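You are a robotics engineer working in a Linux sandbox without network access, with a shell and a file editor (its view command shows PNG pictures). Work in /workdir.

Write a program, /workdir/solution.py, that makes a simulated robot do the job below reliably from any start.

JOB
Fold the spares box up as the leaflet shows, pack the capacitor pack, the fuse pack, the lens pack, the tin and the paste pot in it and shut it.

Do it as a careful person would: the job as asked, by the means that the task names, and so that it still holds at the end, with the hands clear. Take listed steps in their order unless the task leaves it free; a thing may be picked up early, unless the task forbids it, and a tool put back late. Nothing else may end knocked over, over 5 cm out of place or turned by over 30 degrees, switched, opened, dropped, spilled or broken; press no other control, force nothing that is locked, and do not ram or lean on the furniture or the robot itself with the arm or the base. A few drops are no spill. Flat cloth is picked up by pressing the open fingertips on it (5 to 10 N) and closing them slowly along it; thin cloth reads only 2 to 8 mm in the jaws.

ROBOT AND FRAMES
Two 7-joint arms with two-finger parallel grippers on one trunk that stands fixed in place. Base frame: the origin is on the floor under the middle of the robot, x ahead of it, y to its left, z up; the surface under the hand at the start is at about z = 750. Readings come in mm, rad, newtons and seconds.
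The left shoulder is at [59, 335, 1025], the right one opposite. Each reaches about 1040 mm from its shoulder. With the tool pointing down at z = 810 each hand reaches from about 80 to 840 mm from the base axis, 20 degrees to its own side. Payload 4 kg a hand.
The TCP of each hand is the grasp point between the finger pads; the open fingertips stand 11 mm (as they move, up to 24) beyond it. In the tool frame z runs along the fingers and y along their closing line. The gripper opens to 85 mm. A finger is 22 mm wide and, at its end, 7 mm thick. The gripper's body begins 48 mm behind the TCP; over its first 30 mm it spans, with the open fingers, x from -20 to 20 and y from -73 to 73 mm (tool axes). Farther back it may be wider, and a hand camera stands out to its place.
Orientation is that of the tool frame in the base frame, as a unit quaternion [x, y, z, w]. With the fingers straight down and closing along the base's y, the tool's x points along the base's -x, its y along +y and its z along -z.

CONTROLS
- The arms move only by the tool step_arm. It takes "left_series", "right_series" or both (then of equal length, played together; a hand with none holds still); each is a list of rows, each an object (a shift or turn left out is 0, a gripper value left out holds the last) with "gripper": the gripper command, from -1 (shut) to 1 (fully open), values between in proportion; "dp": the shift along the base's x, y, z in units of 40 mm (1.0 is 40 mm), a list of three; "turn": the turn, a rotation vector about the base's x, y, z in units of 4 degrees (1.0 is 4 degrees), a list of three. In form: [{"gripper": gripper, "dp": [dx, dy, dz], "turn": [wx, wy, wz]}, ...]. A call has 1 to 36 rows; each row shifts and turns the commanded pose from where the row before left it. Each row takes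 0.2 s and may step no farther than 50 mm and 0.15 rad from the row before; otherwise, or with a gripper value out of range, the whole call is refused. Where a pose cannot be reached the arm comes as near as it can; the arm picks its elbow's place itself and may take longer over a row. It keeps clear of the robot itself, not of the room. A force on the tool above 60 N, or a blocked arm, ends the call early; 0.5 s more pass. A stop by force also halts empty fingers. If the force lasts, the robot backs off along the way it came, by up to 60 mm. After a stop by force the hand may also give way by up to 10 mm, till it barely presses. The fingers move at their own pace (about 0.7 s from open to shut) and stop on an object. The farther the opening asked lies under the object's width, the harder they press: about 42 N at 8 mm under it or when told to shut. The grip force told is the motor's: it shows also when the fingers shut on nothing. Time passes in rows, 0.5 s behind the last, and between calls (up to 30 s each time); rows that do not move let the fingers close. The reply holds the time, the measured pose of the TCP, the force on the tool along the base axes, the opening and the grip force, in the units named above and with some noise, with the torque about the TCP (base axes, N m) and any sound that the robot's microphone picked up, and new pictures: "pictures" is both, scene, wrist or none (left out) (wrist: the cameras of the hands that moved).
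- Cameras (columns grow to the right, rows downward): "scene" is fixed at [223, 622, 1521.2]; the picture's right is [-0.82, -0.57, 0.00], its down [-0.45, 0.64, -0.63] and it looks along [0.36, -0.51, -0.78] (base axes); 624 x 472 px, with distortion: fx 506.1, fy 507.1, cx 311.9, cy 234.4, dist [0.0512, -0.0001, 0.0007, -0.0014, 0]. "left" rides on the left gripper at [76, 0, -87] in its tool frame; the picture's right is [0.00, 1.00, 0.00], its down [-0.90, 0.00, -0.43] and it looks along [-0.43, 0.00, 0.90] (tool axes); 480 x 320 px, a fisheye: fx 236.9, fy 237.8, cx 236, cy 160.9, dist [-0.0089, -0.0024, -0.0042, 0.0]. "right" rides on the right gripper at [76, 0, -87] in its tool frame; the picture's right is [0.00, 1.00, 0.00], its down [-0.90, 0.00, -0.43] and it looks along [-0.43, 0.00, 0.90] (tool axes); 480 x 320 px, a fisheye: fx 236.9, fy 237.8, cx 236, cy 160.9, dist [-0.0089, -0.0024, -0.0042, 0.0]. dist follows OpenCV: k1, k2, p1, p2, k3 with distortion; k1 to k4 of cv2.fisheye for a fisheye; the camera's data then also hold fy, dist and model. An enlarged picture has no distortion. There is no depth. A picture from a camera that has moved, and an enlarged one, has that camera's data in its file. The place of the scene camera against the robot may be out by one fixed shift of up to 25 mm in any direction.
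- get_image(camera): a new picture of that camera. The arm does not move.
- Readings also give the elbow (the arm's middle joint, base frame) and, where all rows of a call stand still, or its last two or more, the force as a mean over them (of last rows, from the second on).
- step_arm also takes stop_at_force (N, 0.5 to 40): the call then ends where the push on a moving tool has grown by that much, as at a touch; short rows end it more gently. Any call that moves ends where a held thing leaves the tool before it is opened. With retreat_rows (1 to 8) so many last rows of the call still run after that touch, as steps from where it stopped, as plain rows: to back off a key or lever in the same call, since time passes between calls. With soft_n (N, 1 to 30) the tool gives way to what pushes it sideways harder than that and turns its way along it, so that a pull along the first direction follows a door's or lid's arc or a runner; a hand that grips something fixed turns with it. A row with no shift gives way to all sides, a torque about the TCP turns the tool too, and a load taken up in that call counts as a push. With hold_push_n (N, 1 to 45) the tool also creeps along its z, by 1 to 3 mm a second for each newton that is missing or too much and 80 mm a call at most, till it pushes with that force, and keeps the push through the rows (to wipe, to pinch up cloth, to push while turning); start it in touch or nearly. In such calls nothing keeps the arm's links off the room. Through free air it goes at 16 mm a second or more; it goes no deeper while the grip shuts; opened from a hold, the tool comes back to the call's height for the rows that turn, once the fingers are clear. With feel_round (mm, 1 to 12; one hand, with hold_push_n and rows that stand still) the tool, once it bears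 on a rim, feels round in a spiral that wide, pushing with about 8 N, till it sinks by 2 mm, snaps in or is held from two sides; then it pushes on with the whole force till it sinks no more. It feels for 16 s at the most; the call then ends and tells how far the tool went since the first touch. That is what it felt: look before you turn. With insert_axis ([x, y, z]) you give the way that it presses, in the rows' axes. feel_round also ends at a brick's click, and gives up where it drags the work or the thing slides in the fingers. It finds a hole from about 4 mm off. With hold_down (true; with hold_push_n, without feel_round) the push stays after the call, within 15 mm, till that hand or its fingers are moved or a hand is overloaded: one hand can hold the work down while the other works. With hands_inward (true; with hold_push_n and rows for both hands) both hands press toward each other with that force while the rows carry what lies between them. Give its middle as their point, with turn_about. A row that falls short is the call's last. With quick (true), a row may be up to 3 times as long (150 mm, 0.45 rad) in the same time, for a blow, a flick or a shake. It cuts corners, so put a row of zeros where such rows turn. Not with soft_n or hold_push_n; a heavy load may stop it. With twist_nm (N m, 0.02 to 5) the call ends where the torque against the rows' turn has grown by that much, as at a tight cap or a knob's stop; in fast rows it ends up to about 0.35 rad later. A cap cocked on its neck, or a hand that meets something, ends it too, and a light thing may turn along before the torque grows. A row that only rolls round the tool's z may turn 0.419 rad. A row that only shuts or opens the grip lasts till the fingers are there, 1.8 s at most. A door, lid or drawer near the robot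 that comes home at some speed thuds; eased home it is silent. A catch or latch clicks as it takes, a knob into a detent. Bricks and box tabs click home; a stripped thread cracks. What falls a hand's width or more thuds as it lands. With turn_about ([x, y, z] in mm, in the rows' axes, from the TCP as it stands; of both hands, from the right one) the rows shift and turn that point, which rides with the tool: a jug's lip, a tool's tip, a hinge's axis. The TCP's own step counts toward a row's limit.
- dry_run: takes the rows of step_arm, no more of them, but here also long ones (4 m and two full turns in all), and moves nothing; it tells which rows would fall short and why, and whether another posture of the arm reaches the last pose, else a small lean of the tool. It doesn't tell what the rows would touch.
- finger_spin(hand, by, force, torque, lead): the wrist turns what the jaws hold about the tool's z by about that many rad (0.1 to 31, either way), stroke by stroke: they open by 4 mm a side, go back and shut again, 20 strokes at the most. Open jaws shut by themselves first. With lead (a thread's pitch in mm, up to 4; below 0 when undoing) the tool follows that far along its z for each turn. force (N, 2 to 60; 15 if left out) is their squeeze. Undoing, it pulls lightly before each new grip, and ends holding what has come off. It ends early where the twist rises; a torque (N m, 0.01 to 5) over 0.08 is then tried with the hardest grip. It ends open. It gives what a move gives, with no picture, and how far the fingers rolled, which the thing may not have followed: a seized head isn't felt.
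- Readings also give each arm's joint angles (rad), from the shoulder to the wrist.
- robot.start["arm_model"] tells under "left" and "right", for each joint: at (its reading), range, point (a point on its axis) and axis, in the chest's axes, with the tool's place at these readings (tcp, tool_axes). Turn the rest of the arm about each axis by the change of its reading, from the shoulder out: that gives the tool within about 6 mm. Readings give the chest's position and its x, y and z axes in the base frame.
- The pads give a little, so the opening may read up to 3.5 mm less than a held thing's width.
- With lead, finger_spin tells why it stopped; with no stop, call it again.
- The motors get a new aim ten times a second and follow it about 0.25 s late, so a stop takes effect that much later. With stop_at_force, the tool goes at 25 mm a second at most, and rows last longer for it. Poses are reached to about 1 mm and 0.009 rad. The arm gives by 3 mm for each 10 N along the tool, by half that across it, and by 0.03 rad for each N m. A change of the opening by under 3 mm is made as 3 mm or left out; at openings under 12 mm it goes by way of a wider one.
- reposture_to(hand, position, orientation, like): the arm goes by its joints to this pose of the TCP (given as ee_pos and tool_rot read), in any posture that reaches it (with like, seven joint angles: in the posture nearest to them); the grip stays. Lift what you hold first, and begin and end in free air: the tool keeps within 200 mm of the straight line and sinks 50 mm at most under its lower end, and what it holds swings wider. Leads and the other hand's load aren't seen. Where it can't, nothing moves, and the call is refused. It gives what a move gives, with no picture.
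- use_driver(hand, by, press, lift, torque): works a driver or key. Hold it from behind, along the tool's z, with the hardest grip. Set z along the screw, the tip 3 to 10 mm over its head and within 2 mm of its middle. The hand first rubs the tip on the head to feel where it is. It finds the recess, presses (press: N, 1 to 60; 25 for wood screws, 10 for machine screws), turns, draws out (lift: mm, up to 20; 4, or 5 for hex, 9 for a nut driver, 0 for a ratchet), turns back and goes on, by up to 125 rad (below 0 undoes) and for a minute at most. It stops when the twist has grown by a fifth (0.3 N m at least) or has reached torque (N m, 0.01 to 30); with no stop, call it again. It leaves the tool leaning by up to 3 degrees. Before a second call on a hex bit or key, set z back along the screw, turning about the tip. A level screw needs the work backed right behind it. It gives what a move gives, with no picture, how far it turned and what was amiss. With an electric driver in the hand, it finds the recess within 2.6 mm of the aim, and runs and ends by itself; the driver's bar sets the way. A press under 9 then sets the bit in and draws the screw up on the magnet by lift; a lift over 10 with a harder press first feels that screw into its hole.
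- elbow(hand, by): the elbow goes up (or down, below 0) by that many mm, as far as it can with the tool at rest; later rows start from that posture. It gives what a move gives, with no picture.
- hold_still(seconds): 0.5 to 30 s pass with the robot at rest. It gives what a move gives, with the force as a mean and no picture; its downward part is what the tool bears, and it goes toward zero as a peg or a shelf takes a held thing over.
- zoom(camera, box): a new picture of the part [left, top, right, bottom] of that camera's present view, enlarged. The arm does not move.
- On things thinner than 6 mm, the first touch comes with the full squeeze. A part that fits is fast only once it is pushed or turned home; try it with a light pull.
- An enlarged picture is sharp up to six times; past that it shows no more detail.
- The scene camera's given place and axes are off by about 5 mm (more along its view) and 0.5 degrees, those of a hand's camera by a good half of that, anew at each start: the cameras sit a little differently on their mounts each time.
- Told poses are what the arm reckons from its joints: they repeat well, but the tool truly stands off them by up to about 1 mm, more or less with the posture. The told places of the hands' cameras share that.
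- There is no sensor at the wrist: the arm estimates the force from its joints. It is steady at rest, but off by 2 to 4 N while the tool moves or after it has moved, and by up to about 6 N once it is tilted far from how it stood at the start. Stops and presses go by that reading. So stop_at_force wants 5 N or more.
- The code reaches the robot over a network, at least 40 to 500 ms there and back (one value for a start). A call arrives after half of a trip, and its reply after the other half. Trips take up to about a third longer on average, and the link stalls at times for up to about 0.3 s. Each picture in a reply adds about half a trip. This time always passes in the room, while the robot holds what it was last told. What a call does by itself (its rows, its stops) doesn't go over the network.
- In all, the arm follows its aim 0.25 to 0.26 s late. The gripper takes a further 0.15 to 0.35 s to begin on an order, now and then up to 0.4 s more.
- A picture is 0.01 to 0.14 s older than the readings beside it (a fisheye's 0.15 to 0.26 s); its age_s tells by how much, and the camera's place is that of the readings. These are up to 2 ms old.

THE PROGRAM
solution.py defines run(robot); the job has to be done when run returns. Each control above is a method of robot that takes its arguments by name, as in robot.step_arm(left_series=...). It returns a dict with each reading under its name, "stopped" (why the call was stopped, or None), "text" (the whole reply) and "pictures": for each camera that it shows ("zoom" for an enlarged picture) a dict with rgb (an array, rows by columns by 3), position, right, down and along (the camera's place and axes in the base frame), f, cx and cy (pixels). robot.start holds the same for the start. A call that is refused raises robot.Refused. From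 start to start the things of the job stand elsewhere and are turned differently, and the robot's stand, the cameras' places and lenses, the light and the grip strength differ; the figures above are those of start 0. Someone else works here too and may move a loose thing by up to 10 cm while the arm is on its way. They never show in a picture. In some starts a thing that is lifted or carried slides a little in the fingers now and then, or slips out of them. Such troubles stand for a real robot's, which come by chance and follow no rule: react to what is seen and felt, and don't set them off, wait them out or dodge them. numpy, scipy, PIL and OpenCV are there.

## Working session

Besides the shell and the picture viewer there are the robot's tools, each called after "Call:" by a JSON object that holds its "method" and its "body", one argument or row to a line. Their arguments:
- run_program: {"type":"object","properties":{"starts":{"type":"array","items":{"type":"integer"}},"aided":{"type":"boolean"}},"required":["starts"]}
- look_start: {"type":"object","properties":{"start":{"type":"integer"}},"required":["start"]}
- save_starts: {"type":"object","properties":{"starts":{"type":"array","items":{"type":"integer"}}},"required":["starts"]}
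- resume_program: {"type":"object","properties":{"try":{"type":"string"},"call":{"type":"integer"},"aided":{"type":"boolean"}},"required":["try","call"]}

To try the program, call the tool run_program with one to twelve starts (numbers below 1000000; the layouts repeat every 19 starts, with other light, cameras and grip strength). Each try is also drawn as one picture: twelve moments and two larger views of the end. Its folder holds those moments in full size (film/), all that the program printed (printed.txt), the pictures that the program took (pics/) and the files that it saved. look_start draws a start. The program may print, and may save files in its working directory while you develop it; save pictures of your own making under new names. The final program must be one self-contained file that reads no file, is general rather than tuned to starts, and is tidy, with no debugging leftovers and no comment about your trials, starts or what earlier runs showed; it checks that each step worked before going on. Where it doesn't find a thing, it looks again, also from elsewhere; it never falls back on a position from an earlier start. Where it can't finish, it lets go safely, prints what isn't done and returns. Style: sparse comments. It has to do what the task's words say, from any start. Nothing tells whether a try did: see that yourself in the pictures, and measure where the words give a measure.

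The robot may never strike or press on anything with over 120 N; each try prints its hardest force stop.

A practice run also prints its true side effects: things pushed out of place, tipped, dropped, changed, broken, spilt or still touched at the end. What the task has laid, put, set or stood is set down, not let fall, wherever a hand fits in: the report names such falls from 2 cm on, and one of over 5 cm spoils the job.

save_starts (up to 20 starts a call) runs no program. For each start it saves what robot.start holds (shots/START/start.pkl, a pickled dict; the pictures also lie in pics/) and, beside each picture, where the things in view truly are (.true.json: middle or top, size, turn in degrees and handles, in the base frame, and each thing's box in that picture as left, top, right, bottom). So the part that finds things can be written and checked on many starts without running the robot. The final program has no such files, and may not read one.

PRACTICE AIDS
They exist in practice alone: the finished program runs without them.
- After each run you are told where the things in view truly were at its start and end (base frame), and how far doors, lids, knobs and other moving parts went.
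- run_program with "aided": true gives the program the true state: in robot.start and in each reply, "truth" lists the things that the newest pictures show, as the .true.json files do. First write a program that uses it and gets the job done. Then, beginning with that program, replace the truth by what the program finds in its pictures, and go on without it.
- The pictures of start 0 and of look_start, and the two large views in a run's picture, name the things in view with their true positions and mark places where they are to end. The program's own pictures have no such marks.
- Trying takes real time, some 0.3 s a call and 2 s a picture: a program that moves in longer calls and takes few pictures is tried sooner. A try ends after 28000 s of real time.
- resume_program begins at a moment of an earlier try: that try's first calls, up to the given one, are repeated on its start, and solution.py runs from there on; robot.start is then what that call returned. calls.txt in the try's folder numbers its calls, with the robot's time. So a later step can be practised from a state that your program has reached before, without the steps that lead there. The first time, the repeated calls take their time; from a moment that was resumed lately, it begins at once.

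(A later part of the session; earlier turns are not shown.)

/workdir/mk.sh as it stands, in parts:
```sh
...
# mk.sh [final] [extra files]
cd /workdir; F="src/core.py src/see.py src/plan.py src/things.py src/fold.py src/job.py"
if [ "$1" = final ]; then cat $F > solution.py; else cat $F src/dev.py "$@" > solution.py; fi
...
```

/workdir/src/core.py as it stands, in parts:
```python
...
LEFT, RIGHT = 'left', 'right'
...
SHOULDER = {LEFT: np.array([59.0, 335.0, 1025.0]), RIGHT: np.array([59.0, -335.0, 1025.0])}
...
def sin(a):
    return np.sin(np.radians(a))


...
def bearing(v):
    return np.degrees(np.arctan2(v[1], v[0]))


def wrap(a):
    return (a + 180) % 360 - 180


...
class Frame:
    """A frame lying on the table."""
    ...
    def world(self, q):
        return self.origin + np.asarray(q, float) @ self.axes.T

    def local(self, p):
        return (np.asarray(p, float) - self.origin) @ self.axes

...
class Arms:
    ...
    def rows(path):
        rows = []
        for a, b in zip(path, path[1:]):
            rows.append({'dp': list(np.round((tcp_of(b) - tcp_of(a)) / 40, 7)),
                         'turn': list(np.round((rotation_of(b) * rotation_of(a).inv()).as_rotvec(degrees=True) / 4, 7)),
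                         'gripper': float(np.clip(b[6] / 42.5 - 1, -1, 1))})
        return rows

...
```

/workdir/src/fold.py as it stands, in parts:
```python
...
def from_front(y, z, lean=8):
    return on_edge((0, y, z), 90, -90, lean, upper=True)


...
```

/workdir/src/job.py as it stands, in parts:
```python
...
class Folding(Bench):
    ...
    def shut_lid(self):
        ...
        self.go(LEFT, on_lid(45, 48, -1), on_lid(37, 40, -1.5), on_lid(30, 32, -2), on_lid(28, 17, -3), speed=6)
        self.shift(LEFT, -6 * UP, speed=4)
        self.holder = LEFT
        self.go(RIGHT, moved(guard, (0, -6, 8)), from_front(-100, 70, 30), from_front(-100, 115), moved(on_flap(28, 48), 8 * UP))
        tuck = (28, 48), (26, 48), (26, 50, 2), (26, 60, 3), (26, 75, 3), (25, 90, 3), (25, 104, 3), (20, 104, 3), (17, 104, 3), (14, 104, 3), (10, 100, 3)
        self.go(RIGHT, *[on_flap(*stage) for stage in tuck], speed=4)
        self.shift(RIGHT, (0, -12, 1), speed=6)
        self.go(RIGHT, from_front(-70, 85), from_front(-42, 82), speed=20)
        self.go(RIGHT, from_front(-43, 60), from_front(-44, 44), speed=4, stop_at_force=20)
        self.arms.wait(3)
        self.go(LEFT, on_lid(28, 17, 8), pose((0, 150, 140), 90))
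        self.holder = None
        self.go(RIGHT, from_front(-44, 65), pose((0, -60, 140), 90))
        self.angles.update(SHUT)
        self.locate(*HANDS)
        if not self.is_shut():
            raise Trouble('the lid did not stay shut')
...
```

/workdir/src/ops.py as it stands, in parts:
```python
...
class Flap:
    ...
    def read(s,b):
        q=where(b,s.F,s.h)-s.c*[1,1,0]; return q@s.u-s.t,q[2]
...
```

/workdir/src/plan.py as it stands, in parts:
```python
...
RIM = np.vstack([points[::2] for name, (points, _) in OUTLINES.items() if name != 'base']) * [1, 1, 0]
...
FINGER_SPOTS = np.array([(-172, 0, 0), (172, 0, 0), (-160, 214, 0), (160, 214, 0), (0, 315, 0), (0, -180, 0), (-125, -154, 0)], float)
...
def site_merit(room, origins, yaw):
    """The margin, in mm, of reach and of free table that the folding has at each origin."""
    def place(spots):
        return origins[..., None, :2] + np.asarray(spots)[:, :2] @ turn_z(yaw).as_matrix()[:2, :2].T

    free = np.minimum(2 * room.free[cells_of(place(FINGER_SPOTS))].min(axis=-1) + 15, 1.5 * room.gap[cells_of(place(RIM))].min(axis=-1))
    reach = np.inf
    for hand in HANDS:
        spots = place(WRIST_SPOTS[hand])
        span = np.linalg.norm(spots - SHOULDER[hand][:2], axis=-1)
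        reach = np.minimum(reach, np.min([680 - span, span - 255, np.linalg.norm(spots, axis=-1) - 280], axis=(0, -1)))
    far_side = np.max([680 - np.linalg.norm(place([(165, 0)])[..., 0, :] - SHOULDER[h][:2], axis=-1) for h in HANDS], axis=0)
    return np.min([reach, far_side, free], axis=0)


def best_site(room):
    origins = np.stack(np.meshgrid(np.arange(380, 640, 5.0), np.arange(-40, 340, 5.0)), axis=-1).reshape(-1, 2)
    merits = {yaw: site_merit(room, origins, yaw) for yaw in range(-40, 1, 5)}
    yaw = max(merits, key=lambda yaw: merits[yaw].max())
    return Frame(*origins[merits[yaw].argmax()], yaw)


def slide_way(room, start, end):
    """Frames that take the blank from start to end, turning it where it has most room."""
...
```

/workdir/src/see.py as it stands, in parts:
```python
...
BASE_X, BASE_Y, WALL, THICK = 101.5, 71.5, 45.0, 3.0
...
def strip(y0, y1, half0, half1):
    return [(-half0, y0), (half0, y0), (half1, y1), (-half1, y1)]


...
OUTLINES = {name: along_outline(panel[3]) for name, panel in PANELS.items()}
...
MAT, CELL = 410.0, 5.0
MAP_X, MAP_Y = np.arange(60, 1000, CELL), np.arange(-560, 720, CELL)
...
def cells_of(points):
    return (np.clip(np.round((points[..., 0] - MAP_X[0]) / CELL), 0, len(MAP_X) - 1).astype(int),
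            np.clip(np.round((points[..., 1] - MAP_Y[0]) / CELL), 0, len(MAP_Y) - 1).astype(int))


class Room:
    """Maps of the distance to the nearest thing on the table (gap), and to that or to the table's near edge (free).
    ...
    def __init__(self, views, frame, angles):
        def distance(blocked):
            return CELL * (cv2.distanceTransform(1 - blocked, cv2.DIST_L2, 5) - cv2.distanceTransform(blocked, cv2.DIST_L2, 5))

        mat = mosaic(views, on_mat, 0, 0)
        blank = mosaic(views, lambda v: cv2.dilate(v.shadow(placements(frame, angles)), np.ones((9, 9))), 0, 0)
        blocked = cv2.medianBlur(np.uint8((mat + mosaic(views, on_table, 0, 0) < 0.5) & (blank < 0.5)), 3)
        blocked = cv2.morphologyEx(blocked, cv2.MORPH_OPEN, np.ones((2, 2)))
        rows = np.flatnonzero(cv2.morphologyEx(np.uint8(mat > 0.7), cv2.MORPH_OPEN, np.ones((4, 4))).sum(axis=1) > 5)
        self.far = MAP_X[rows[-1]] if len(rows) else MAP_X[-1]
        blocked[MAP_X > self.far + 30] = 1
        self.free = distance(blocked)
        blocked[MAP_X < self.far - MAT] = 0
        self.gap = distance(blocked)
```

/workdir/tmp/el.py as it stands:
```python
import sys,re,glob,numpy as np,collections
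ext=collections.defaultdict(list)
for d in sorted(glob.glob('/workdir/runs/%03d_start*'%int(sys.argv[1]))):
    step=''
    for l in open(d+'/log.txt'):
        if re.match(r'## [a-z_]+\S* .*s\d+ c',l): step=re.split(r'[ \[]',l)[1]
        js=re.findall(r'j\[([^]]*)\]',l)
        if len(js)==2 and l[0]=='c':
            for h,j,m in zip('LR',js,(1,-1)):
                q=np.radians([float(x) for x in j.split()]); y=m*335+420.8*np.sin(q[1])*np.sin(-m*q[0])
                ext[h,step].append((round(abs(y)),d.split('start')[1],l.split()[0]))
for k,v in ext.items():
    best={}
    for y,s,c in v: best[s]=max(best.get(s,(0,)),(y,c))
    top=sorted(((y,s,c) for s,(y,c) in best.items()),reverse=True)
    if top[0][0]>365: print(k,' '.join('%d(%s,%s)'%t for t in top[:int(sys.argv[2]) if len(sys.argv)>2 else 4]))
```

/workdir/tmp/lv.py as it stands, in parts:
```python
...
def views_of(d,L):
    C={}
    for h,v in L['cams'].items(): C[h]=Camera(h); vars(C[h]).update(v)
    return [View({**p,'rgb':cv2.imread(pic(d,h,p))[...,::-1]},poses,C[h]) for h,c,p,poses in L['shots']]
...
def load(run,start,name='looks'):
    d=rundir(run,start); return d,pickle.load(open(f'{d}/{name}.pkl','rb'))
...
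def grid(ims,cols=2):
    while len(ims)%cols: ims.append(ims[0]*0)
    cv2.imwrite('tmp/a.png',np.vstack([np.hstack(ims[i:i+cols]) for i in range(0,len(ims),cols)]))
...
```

View /workdir/runs/049_start102/film.png

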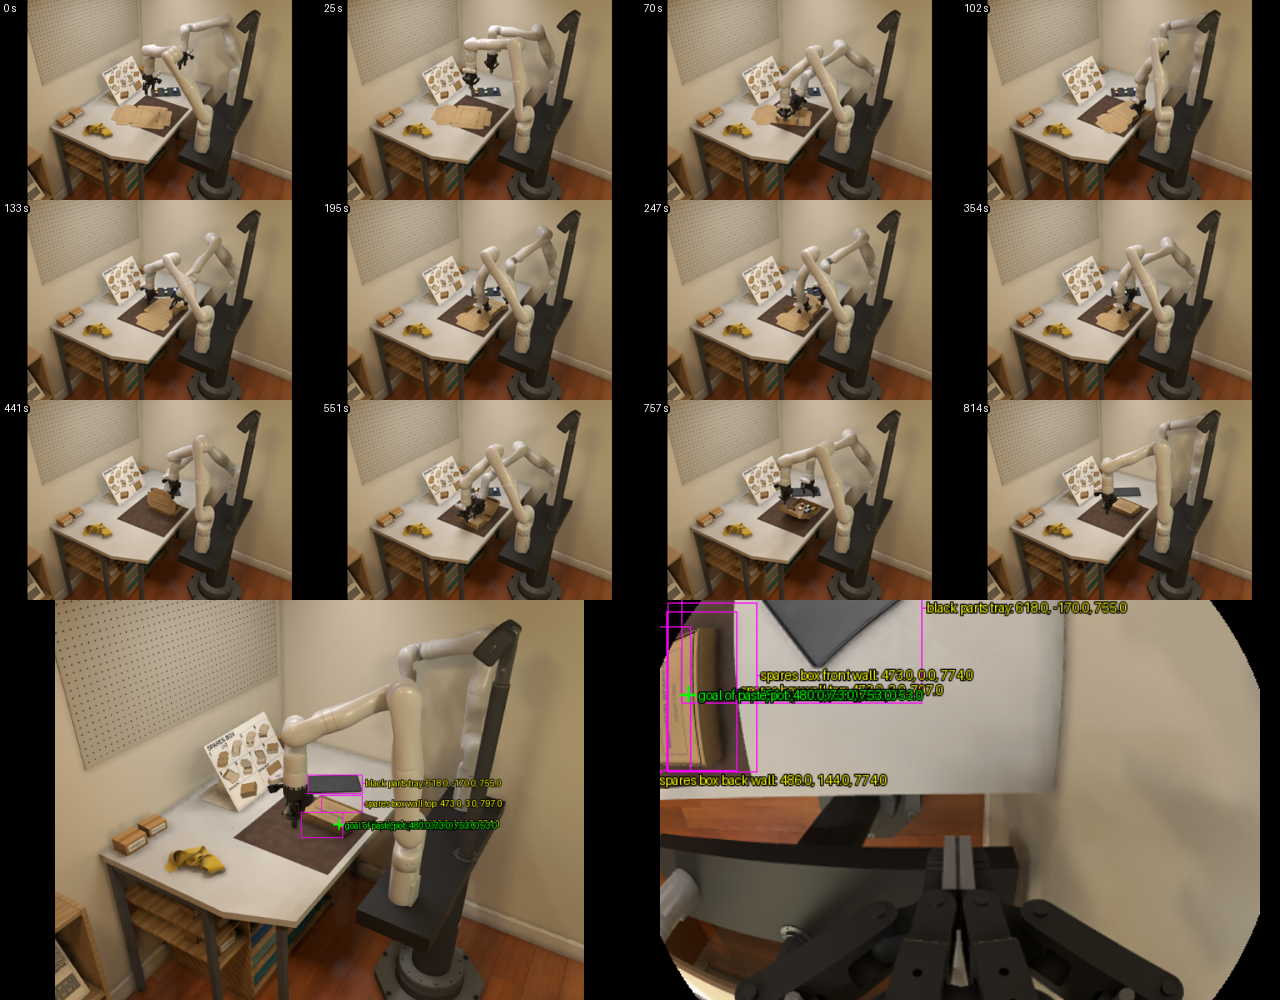

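```bash
cd /workdir && cat > tmp/el2.py <<'EOF'
import sys,re,glob,numpy as np
for d in sorted(sum([glob.glob('/workdir/runs/%03d_start*'%int(a)) for a in sys.argv[1:]],[]),key=lambda d:int(d.split('start')[1])%19):
    step='';rows=[];site=''
    for l in open(d+'/log.txt'):
        if re.match(r'## [a-z_]+\S* .*s\d+ c',l):
            if step=='lock_front' and rows: 
                i=int(np.argmax([r[0] for r in rows])); print('%-4s L%-2d'%(d.split('start')[1],int(d.split('start')[1])%19),site,'max',rows[i][0],' '.join('%d'%r[0] for r in rows[2:9]),'|',rows[3][1] if len(rows)>3 else '','|',rows[-1][1])
            step=re.split(r'[ \[]',l)[1]; rows=[]; site=l.split(' at ')[1].strip()
        js=re.findall(r'j\[([^]]*)\]',l)
        if len(js)==2 and l[0]=='c':
            q=np.radians([float(x) for x in js[1].split()]); rows.append((round(335-420.8*np.sin(q[1])*np.sin(q[0])),' '.join(js[1].split())))
EOF
python3 tmp/el2.py 48 49; python3 tmp/el.py 49
```

```text
4    L4  [491.  76.] -23 max 292 181 292 266 266 82 78 78 | 8 47 -35 137 -11 -43 -40 | 52 35 26 90 -17 59 -43
100  L5  [438. 165.] -9 max 272 131 272 244 238 28 26 30 | 11 52 -43 131 -18 -41 -25 | 63 41 33 83 -23 64 -35
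6    L6  [455. 155.] -40 max 187 124 187 176 176 34 30 34 | 31 43 -26 131 -19 -39 -63 | 67 37 32 88 -22 61 -71
101  L6  [452. 152.] -38 max 165 140 165 158 154 53 49 53 | 38 41 -17 132 -13 -38 -71 | 61 35 21 89 -14 59 -75
7    L7  [474.  79.] -14 max 307 172 307 280 274 89 85 89 | 5 49 -36 139 -6 -47 -35 | 49 34 23 91 -15 58 -36
102  L7  [475.  68.] -4 max 436 157 436 436 436 352 352 244 | -18 51 -58 133 -29 -30 6 | 19 33 -28 63 14 87 111
102  L7  [475.  70.] -4 max 421 180 180 180 180 180 180 180 | 40 35 11 87 -7 59 -31 | 53 38 33 88 -22 61 -19
103  L8  [455. 160.] -16 max 257 125 257 235 230 33 29 33 | 14 50 -41 131 -20 -41 -31 | 63 40 33 83 -23 64 -41
104  L9  [471.  84.] -10 max 324 173 324 290 290 89 81 89 | 2 50 -39 137 -6 -45 -30 | 50 36 23 88 -16 59 -32
29   L10 [497. 117.] -9 max 323 144 323 294 289 60 56 60 | 2 53 -43 130 -13 -41 -22 | 51 41 27 79 -19 65 -31
105  L10 [495. 116.] -9 max 341 140 341 311 305 50 49 49 | -1 55 -47 130 -16 -41 -16 | 54 41 31 80 -23 65 -28
106  L11 [452. 170.] -39 max 166 111 166 159 155 32 24 28 | 36 43 -23 130 -19 -37 -66 | 68 38 30 86 -21 61 -73
107  L12 [452. 142.] -39 max 169 140 169 166 162 57 49 53 | 36 42 -19 134 -13 -39 -70 | 62 34 23 90 -14 58 -74
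108  L13 [440. 149.] -15 max 262 128 262 241 235 30 28 32 | 13 50 -41 133 -19 -44 -32 | 65 39 35 87 -24 62 -40
14   L14 [475.  66.] -4 max 442 163 442 398 391 66 65 65 | -17 60 -55 134 -15 -38 -2 | 55 38 37 88 -25 62 -17
109  L14 [478.  65.] -4 max 450 160 450 412 400 59 55 62 | -18 62 -58 134 -18 -39 2 | 56 39 39 88 -27 63 -15
15   L15 [445. 138.] -15 max 273 137 273 246 246 39 34 39 | 11 50 -42 134 -18 -43 -31 | 63 38 34 88 -23 62 -39
17   L17 [476.  63.] -4 max 440 180 440 398 391 73 68 75 | -17 59 -54 134 -13 -35 -4 | 52 37 32 88 -22 61 -18
18   L18 [470.  85.] -10 max 329 170 329 296 290 86 78 89 | 1 51 -39 138 -7 -46 -29 | 50 36 24 89 -16 59 -31
('L', 'new') 409(103,c1) 389(102,c1) 376(100,c1) 370(107,c1)
('R', 'new') 429(101,c2) 428(107,c2) 421(106,c2) 403(102,c2)
('L', 'fold_ear') 381(107,c76) 358(105,c77) 352(102,c80) 352(101,c82)
('L', 'lift_front') 372(107,c99) 325(105,c99) 322(100,c96) 321(108,c99)
('L', 'curl_front') 368(107,c139) 330(108,c139) 330(105,c140) 326(100,c136)
('L', 'lock_front') 368(107,c153) 368(102,c160) 330(108,c153) 330(105,c154)
('R', 'lock_front') 450(109,c146) 436(102,c148) 341(105,c144) 324(104,c144)
('L', 'seat_tabs') 397(107,c155) 346(101,c171) 335(106,c166) 325(105,c155)
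('L', 'lift_back') 430(107,c192) 408(101,c198) 406(100,c189) 404(108,c191)
('L', 'fold_tuck') 424(107,c219) 399(101,c232) 386(106,c227) 386(100,c216)
('L', 'pack') 376(107,c364) 372(108,c365) 368(100,c361) 362(103,c365)
('R', 'pack') 402(104,c293) 365(107,c267) 350(106,c270) 350(101,c274)
('L', 'check_packing') 376(107,c369) 372(108,c370) 368(100,c366) 362(103,c370)
('L', 'shut_lid') 421(100,c373) 417(108,c377) 412(107,c375) 411(103,c377)
```

```bash
cd /workdir && cat > tmp/site.py <<'EOF'
exec(open('/workdir/tmp/lv.py').read().split("if __name__")[0])
origins = np.stack(np.meshgrid(np.arange(380, 640, 5.0), np.arange(-40, 340, 5.0)), axis=-1).reshape(-1, 2)
seen=set()
for d in sorted(glob.glob('runs/04[689]_start*'),key=lambda d:int(d.split('start')[1])%19):
    room=Room.__new__(Room); vars(room).update(pickle.load(open(d+'/room.pkl','rb'))); out=[]
    for yaw in range(0,-41,-5):
        m=site_merit(room,origins,yaw); out.append('%3.0f'%m.max())
    F=best_site(room)
    print('%-12s L%-2d far %.0f'%(d[5:],int(d.split('start')[1])%19,room.far),' '.join(out),'|',F.origin[:2],F.yaw,'askew %.0f'%(bearing(F.local(SHOULDER[RIGHT])+[0,71.5,0])+90))
EOF
python3 tmp/site.py
```

```text
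046_start1   L1  far 690  28  34  35  32  32  29  28  28  23 | [470.  80.] -10.0 askew -39
046_start2   L2  far 640  28  34  35  23  13   5   3  -3  -2 | [470.  80.] -10.0 askew -39
046_start3   L3  far 640   8  15  19  20  14   5   3  -3  -2 | [455. 120.] -15.0 askew -29
048_start4   L4  far 740   0   6   8   8   8   8   5   0  -7 | [490.  75.] -25.0 askew -24
046_start4   L4  far 740   0   6   8   8   8   8   5   0  -7 | [490.  75.] -25.0 askew -24
049_start100 L5  far 640  -8  -3  -1  -4  -6  -5  -5 -12 -10 | [435. 165.] -10.0 askew -30
049_start101 L6  far 690  -3   5  12  15  12  15  13  15  16 | [450. 155.] -40.0 askew 2
046_start6   L6  far 690  -3   5  12  15  15  15  13  15  16 | [450. 155.] -40.0 askew 2
048_start6   L6  far 690  -3   5  12  15  15  15  13  15  16 | [455. 155.] -40.0 askew 1
048_start7   L7  far 740  26  31  29  32  28  22   5  -4 -12 | [475.  80.] -15.0 askew -34
046_start7   L7  far 740  26  31  29  32  28  22   8  -4 -12 | [475.  80.] -15.0 askew -34
049_start102 L7  far 740  26  33  29  32  32  25  14   1  -7 | [475.  70.] -5.0 askew -46
049_start103 L8  far 740 -11 -12 -13  -7  -8  -9  -9  -8  -7 | [455. 160.] -15.0 askew -27
046_start8   L8  far 740 -11 -12 -10  -8 -10 -13 -10  -8 -12 | [460. 155.] -15.0 askew -27
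049_start104 L9  far 640  21  29  33  23  14   5   3  -3  -2 | [470.  85.] -10.0 askew -39
049_start105 L10 far 790 -16 -10  -6 -13 -14 -17 -14 -23 -31 | [495. 115.] -10.0 askew -38
048_start29  L10 far 790 -10  -8  -6  -8 -15 -10  -8 -10 -20 | [495. 115.] -10.0 askew -38
046_start10  L10 far 790 -10  -5  -6  -8  -8 -15 -14 -23 -31 | [495. 105.] -5.0 askew -44
049_start106 L11 far 690 -12  -4  -3  -4  -6  -4   2   6   6 | [450. 170.] -40.0 askew 3
046_start11  L11 far 690 -12  -4  -3  -4  -6  -4   2   6   6 | [450. 170.] -40.0 askew 3
049_start107 L12 far 690   0   7  12  11  14  17  16  17  23 | [450. 145.] -40.0 askew 1
049_start108 L13 far 640  -7   1   8   8   7   4  -3  -5  -6 | [440. 150.] -15.0 askew -26
046_start13  L13 far 640  -7   1   8   8   7   4  -3  -5  -5 | [440. 150.] -15.0 askew -26
048_start14  L14 far 740  28  34  33  32  32  25  15   5  -7 | [475.  65.] -5.0 askew -46
049_start109 L14 far 740  28  34  33  32  28  23   9   0  -7 | [475.  65.] -5.0 askew -46
048_start15  L15 far 640  -7   7  12  15  14   5   3  -3  -2 | [445. 140.] -15.0 askew -27
048_start17  L17 far 740  28  34  33  32  32  25  14   0  -7 | [475.  65.] -5.0 askew -46
048_start18  L18 far 690  22  30  33  30  32  29  28  28  25 | [470.  85.] -10.0 askew -39
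```

```bash
cd /workdir && python3 - <<'EOF'
p='src/plan.py'; s=open(p).read()
s=s.replace("""    return np.min([reach, far_side, free], axis=0)
""","""    askew = wrap(bearing((SHOULDER[RIGHT][:2] - place([(0, -BASE_Y)])[:, 0]).T) + 90 - yaw)
    return np.min([reach, far_side, free], axis=0) - 2 * np.maximum(0, np.abs(askew) - 33)
""")
s=s.replace('''    """The margin, in mm, of reach and of free table that the folding has at each origin."""''','''    """The margin, in mm, of reach and of free table that the folding has at each origin.

    The front wall should about face the right shoulder, or that elbow swings out when its hand leans."""''')
open(p,'w').write(s)
p='src/job.py'; s=open(p).read()
s=s.replace("from_front(-44, 44), speed=4","from_front(-44, 47), speed=4")
open(p,'w').write(s)
EOF
python3 tmp/site.py | sed 's/far .*|//' | awk '{printf "%s %s %s %s %s %s; ", $2,$3,$4,$5,$6,$7; if(NR%4==0) print ""}'; echo; grep -h TROUBLE runs/04[2689]_start*/out.txt | sed 's/c[0-9]*://' | sort | uniq -c
cat > tmp/mv.py <<'EOF'
import sys,glob,pickle,numpy as np,re
for d in sorted(sum([glob.glob('/workdir/runs/%03d_start*'%int(a)) for a in sys.argv[1:]],[])):
    first={};out=[]
    L=[(l['shots'][0][1],l['truth']) for f in ('looks','items') if glob.glob(f'{d}/{f}.pkl') for l in pickle.load(open(f'{d}/{f}.pkl','rb')) if l['shots']]
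    for c,T in sorted(L,key=lambda e:e[0]):
        for n in ('capacitor pack','fuse pack','lens pack','tin','paste pot','black parts tray','yellow cloth'):
            if n in T:
                p=np.array(T[n]['centre']); 
                if n in first and np.linalg.norm(p-first[n])>8 and (c<265 or n[0] in 'by'): out.append('%s c%d %.0f'%(n[:5],c,np.linalg.norm(p-first[n])))
                first[n]=p
    if out: print(d[-13:],out)
EOF
python3 tmp/mv.py 42 46 48 49
```

```text
L1 [475. 90.] -20.0 askew -28; L2 [460. 110.] -15.0 askew -30; L3 [455. 120.] -15.0 askew -29; L4 [490. 75.] -25.0 askew -24; 
L4 [490. 75.] -25.0 askew -24; L5 [435. 165.] -10.0 askew -30; L6 [450. 155.] -40.0 askew 2; L6 [450. 155.] -40.0 askew 2; 
L6 [455. 155.] -40.0 askew 1; L7 [475. 85.] -15.0 askew -34; L7 [475. 85.] -15.0 askew -34; L7 [475. 90.] -20.0 askew -28; 
L8 [455. 160.] -15.0 askew -27; L8 [460. 155.] -15.0 askew -27; L9 [460. 110.] -15.0 askew -30; L10 [500. 120.] -15.0 askew -33; 
L10 [475. 80.] -30.0 askew -17; L10 [515. 100.] -20.0 askew -30; L11 [450. 170.] -40.0 askew 3; L11 [450. 170.] -40.0 askew 3; 
L12 [450. 145.] -40.0 askew 1; L13 [440. 150.] -15.0 askew -26; L13 [440. 150.] -15.0 askew -26; L14 [475. 90.] -20.0 askew -28; 
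L14 [475. 85.] -15.0 askew -34; L15 [445. 140.] -15.0 askew -27; L17 [475. 90.] -20.0 askew -28; L18 [475. 90.] -20.0 askew -28; 

      1   TROUBLE  a pose is out of reach
      4   TROUBLE  it did not stay folded
      2   TROUBLE  stopped in row 4 (right hand): the arm was blocked (upper arm on something outside); the commanded p
      8   TROUBLE  stopped in row 8 (right hand): the arm was blocked (upper arm on something outside); the commanded p
      1   TROUBLE  stopped in row 9 (right hand): the arm was blocked; the commanded pose is now the measured one
      1   TROUBLE  the capacitor pack slipped out
      1   TROUBLE  the front wall did not curl over
      4   TROUBLE  the fuse pack is not to be seen
      4   TROUBLE  the lid did not stay shut
      1   TROUBLE  the tabs are not in their slots
      3   TROUBLE in recover  a pose is out of reach
s/046_start10 ['capac c54 20', 'fuse  c54 20', 'lens  c54 20', 'tin c54 20', 'paste c54 21']
ns/046_start4 ['capac c56 50', 'fuse  c56 41', 'lens  c56 48', 'tin c56 45', 'paste c56 46', 'black c83 47']
ns/048_start4 ['capac c57 50', 'fuse  c57 41', 'lens  c57 48', 'tin c57 45', 'paste c57 46', 'black c87 47']
```

```bash
cd /workdir && sed -n 1,14p runs/048_start4/out.txt | cut -c1-170; python3 - <<'EOF'
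import pickle,numpy as np
for d in ('048_start4','046_start10','049_start105'):
  for L in pickle.load(open(f'/workdir/runs/{d}/looks.pkl','rb'))[:9]:
    T=L['truth']; print(d,L['shots'][0][1],L['step'],[ (n[:5],T[n]['centre'][:2],T[n].get('yaw')) for n in ('black parts tray','tin','capacitor pack') if n in T])
EOF
```

```text
new s0 c0 t0 at [0. 0.] 0
  EASE -14 right at 4 of 5 find_box 822
   #0 c17 lrl q0.98 mv [564.3 216.8] -49.4 err [-0.1 -0.9] -0.1  (1.8s)
raise_side[1] s1 c17 t26 at [564. 217.] -49
   #1 c22 rl q0.98 mv [-0.4 -0.6] 0.2 err [-0.4 -1.5] 0.0  (0.1s)
   #2 c41 l q0.99,1.00 mv [-0.4  0.2] -0.3 err [-1.3 -1.4] -0.3 s- 94/92 fe- -37/-34 be- -33/-34 (0.2s)
slide_to_site s2 c41 t69 at [563. 217.] -49
   #3 c48 l q0.70 mv [0.7 0.8] -0.4 err [-0.5 -0.5] -0.6  (0.1s)
   #4 c57 l q0.93 mv [-0.3  0.5] 0.5 err [-0.4 -1.4] -0.6  (0.1s)
raise_side[2] s3 c57 t111 at [490.  76.] -24
   #5 c62 rl q0.95 mv [-0.2  0.9] 0.5 err [-0.6 -0.6] -0.2  (0.2s)
   #6 c80 l q0.97,0.97 mv [0.6 1.2] 0.1 err [1.  0.2] -0.4 s+ 93/93 fe+ -39 be+ -39/-38 (0.3s)
fold_ear[1, -1] s4 c80 t157 at [491.  77.] -24
  ELBOW c84 left 109->54
048_start4 6 new [('black', [605.0, -146.0], -13.0), ('tin', [570.0, -137.0], -7.0), ('capac', [625.0, -63.0], -16.0)]
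048_start4 21 raise_side[1] [('tin', [570.0, -137.0], -7.0), ('capac', [625.0, -63.0], -16.0)]
048_start4 41 raise_side[1] [('tin', [570.0, -137.0], -7.0), ('capac', [625.0, -63.0], -16.0)]
048_start4 48 slide_to_site [('tin', [570.0, -137.0], -7.0), ('capac', [625.0, -63.0], -16.0)]
048_start4 57 slide_to_site [('tin', [589.0, -178.0], -11.0), ('capac', [648.0, -107.0], -20.0)]
048_start4 61 raise_side[2] [('tin', [589.0, -178.0], -11.0), ('capac', [648.0, -107.0], -20.0)]
048_start4 80 raise_side[2] [('tin', [589.0, -178.0], -11.0), ('capac', [648.0, -107.0], -20.0)]
048_start4 87 fold_ear[1, -1] [('black', [623.0, -189.0], -17.0), ('tin', [589.0, -178.0], -11.0), ('capac', [648.0, -107.0], -20.0)]
048_start4 97 fold_ear[1, -1] [('tin', [589.0, -178.0], -11.0), ('capac', [648.0, -107.0], -20.0)]
046_start10 7 new [('tin', [659.0, -144.0], -124.0), ('capac', [701.0, -226.0], -133.0)]
046_start10 21 raise_side[1] [('capac', [701.0, -226.0], -133.0)]
046_start10 40 raise_side[1] [('capac', [701.0, -226.0], -133.0)]
046_start10 45 slide_to_site [('capac', [701.0, -226.0], -133.0)]
046_start10 54 slide_to_site [('tin', [667.0, -162.0], -124.0), ('capac', [710.0, -244.0], -133.0)]
046_start10 57 raise_side[2] [('tin', [667.0, -162.0], -124.0), ('capac', [710.0, -244.0], -133.0)]
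046_start10 76 raise_side[2] [('tin', [667.0, -162.0], -124.0), ('capac', [710.0, -244.0], -133.0)]
046_start10 81 fold_ear[1, -1] [('tin', [667.0, -162.0], -124.0), ('capac', [710.0, -244.0], -133.0)]
046_start10 91 fold_ear[1, -1] [('tin', [667.0, -162.0], -124.0), ('capac', [710.0, -244.0], -133.0)]
049_start105 5 new [('tin', [659.0, -144.0], -124.0), ('capac', [700.0, -227.0], -133.0)]
049_start105 19 raise_side[1] [('tin', [659.0, -144.0], -124.0), ('capac', [700.0, -227.0], -133.0)]
049_start105 38 raise_side[1] [('tin', [659.0, -144.0], -124.0), ('capac', [700.0, -227.0], -133.0)]
049_start105 43 slide_to_site [('tin', [659.0, -144.0], -124.0), ('capac', [700.0, -227.0], -133.0)]
049_start105 52 slide_to_site [('tin', [660.0, -146.0], -124.0), ('capac', [702.0, -228.0], -133.0)]
049_start105 55 raise_side[2] [('tin', [660.0, -146.0], -124.0), ('capac', [702.0, -228.0], -133.0)]
049_start105 75 raise_side[2] [('tin', [660.0, -146.0], -124.0), ('capac', [702.0, -228.0], -133.0)]
049_start105 80 fold_ear[1, -1] [('tin', [660.0, -146.0], -124.0), ('capac', [702.0, -228.0], -133.0)]
049_start105 89 fold_ear[1, -1] [('tin', [660.0, -146.0], -124.0), ('capac', [702.0, -228.0], -133.0)]
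```

```bash
cd /workdir && cat > tmp/sl.py <<'EOF'
exec(open('/workdir/tmp/lv.py').read().split("if __name__")[0])
def draw(run,start,end=None):
    d,D=load(run,start); room=Room.__new__(Room); vars(room).update(pickle.load(open(d+'/room.pkl','rb')))
    S=[L for L in D if L['step']=='slide_to_site']; a=Frame(*S[0]['prior'][0]); b=Frame(*S[-1]['post'][0]) if end is None else best_site(room)
    way=slide_way(room,a,b)
    im=cv2.resize(np.uint8(np.dstack([np.clip(128+room.gap*2,0,255)*(room.gap>0)]*3)),None,fx=4,fy=4,interpolation=cv2.INTER_NEAREST).copy()
    P=lambda p:np.int32(np.c_[(p[:,1]-MAP_Y[0])/CELL*4+2,(p[:,0]-MAP_X[0])/CELL*4+2])
    for i,f in enumerate([a,*way]):
        if i%4==0:
            for n,(p,_) in OUTLINES.items(): cv2.polylines(im,[P(f.world(p))],True,(255,0,0) if i==0 else (0,0,255) if i==20 else (0,160,0),1)
    for L,c in ((D[0],(0,255,255)),(D[-1],(255,0,255))):
        t=L['truth'].get('black parts tray')
        if t: F=Frame(*t['centre'][:2],t['yaw']); w,h=np.array(t['size'][:2])/2; cv2.polylines(im,[P(F.world([(-w,-h,0),(w,-h,0),(w,h,0),(-w,h,0)]))],True,c,2)
    print(run,start,'min gap',[int(room.gap[cells_of(f.world(RIM))].min()) for f in [a,*way]])
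    return im[::-1,::-1][60:,60:-120]
if __name__=='__main__': grid([draw(*map(int,a.split(':'))) for a in sys.argv[1:]])
EOF
python3 tmp/sl.py 48:4 46:10
```

```text
48 4 min gap [-60, -25, 15, 55, 90, 90, 87, 83, 83, 80, 78, 74, 72, 68, 64, 64, 59, 35, 10, 5, 5]
46 10 min gap [30, 50, 70, 87, 105, 100, 95, 95, 100, 101, 94, 80, 63, 48, 31, 30, 21, 15, 10, 10, 5]
```

View /workdir/tmp/a.png

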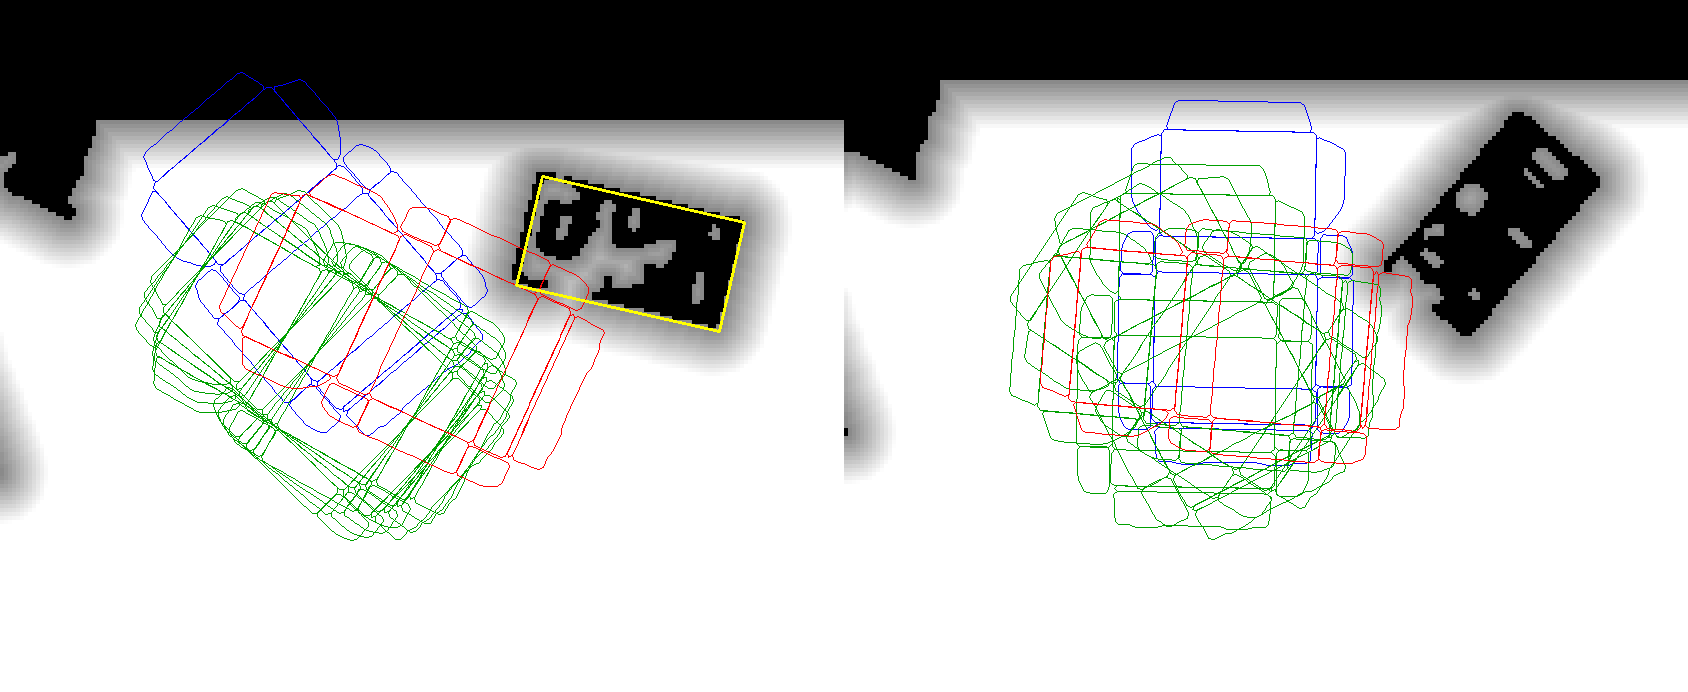

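```bash
cd /workdir && python3 - <<'EOF'
p='src/see.py'; s=open(p).read()
s=s.replace("""        blocked = cv2.morphologyEx(blocked, cv2.MORPH_OPEN, np.ones((2, 2)))
""","""        blocked = cv2.morphologyEx(blocked, cv2.MORPH_OPEN, np.ones((3, 3)))
        blocked = cv2.morphologyEx(blocked, cv2.MORPH_CLOSE, cv2.getStructuringElement(cv2.MORPH_ELLIPSE, (21, 21)))  # gloss looks like table
""")
open(p,'w').write(s)
EOF
cat > tmp/rm.py <<'EOF'
exec(open('/workdir/tmp/lv.py').read().split("if __name__")[0])
import multiprocessing as mp
TRAY={}
for f in glob.glob('runs/04[2689]_start*/looks.pkl'):
    for L in pickle.load(open(f,'rb'))[:2]:
        if 'black parts tray' in L['truth']: TRAY[int(f.split('start')[1].split('/')[0])%19]=L['truth']['black parts tray']
for f in glob.glob('shots/*/pics/*.true.json'):
    try:
        J=json.load(open(f)); J=J if isinstance(J,list) else next(v for v in J.values() if isinstance(v,list))
        for t in J:
            if t['name']=='black parts tray': TRAY.setdefault(int(f.split('/')[1])%19,t)
    except Exception as e: pass
def one(d):
    lay=int(d.split('start')[1])%19; D=pickle.load(open(d+'/looks.pkl','rb')); L=D[0]; a=Frame(*L['post'][0])
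    room=Room(views_of(d,L),a,{}); b=best_site(room); way=slide_way(room,a,b)
    im=cv2.resize(np.uint8(np.dstack([np.clip(128+room.gap*2,0,255)*(room.gap>0)]*3)),None,fx=2,fy=2,interpolation=cv2.INTER_NEAREST).copy()
    P=lambda p:np.int32(np.c_[(p[:,1]-MAP_Y[0])/CELL*2+1,(p[:,0]-MAP_X[0])/CELL*2+1])
    for n,(p,_) in OUTLINES.items(): cv2.polylines(im,[P(b.world(p))],True,(0,0,255),1)
    t=TRAY.get(lay); pen=fin=np.nan
    if t:
        F=Frame(*t['centre'][:2],t['yaw']); w,h=np.array(t['size'][:2])/2; cv2.polylines(im,[P(F.world([(-w,-h,0),(w,-h,0),(w,h,0),(-w,h,0)]))],True,(0,255,255),1)
        g=lambda pts:(np.abs(F.local(pts)[:,:2])-(w,h)).max(1).min()
        pen=[g(f.world(RIM)) for f in way]; fin=g(b.world(FINGER_SPOTS))
    cv2.putText(im,d[5:],(5,20),0,.5,(255,0,0),1)
    m=site_merit(room,b.origin[None,:2],b.yaw)[0]
    return im[::-1,::-1][20:-20,30:-50],'L%-2d %-5s site %s %.0f merit %.0f true gap way %.0f site %.0f fingers %.0f'%(lay,d.split('start')[1],b.origin[:2],b.yaw,m,np.min(pen),np.ravel(pen)[-1],fin)
if __name__=='__main__':
    ds=sorted(glob.glob(sys.argv[1] if len(sys.argv)>1 else 'runs/04[2689]_start*'),key=lambda d:int(d.split('start')[1])%19)
    with mp.Pool() as p: R=p.map(one,ds)
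    print('\n'.join(r[1] for r in R)); seen={}
    for d,r in zip(ds,R): seen[int(d.split('start')[1])%19]=r[0]
    grid(list(seen.values()),4)
EOF
OMP_NUM_THREADS=1 python3 tmp/rm.py
```

```text
L0  0     site [480. 155.] -35 merit -5 true gap way 3 site 3 fingers 78
L1  1     site [475.  90.] -20 merit 32 true gap way nan site nan fingers nan
L2  2     site [460. 110.] -15 merit 23 true gap way 17 site 48 fingers 104
L3  3     site [455. 120.] -15 merit 20 true gap way 18 site 18 fingers 53
L4  4     site [470. 100.] -20 merit 29 true gap way -17 site -17 fingers 58
L4  4     site [470. 100.] -20 merit 29 true gap way -17 site -17 fingers 58
L5  5     site [435. 160.] -10 merit 3 true gap way 2 site 2 fingers 40
L5  100   site [435. 160.] -10 merit 3 true gap way 2 site 2 fingers 40
L6  101   site [450. 150.] -40 merit 21 true gap way 11 site 11 fingers 71
L6  6     site [450. 150.] -40 merit 21 true gap way 11 site 11 fingers 71
L6  6     site [455. 150.] -40 merit 20 true gap way 12 site 12 fingers 66
L7  7     site [475.  90.] -20 merit 32 true gap way 43 site 43 fingers 84
L7  7     site [475.  90.] -20 merit 32 true gap way 43 site 43 fingers 84
L7  102   site [475.  90.] -20 merit 32 true gap way 43 site 43 fingers 84
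L8  103   site [455. 155.] -15 merit -3 true gap way 3 site 3 fingers 19
L8  8     site [480. 155.] -35 merit -5 true gap way 0 site 0 fingers 49
L9  104   site [460. 110.] -15 merit 23 true gap way 32 site 33 fingers 54
L9  9     site [460. 110.] -15 merit 23 true gap way 32 site 33 fingers 54
L10 105   site [495. 120.] -15 merit -7 true gap way nan site nan fingers nan
L10 29    site [500. 115.] -15 merit -8 true gap way nan site nan fingers nan
L10 10    site [505. 100.] -15 merit -3 true gap way nan site nan fingers nan
L11 106   site [445. 170.] -40 merit 9 true gap way 7 site 7 fingers 65
L11 11    site [445. 170.] -40 merit 9 true gap way 7 site 7 fingers 65
L12 12    site [450. 145.] -40 merit 23 true gap way 8 site 8 fingers 87
L12 107   site [450. 145.] -40 merit 23 true gap way 5 site 8 fingers 87
L13 108   site [440. 150.] -15 merit 8 true gap way 7 site 7 fingers 32
L13 13    site [440. 150.] -15 merit 8 true gap way 7 site 7 fingers 32
L14 14    site [475.  90.] -20 merit 32 true gap way 21 site 63 fingers 117
L14 109   site [475.  90.] -20 merit 32 true gap way 20 site 63 fingers 117
L15 15    site [450. 130.] -15 merit 16 true gap way 1 site 1 fingers 55
L16 16    site [475.  90.] -20 merit 32 true gap way 33 site 49 fingers 113
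L17 17    site [475.  90.] -20 merit 32 true gap way nan site nan fingers nan
L18 18    site [475.  90.] -20 merit 32 true gap way nan site nan fingers nan
```

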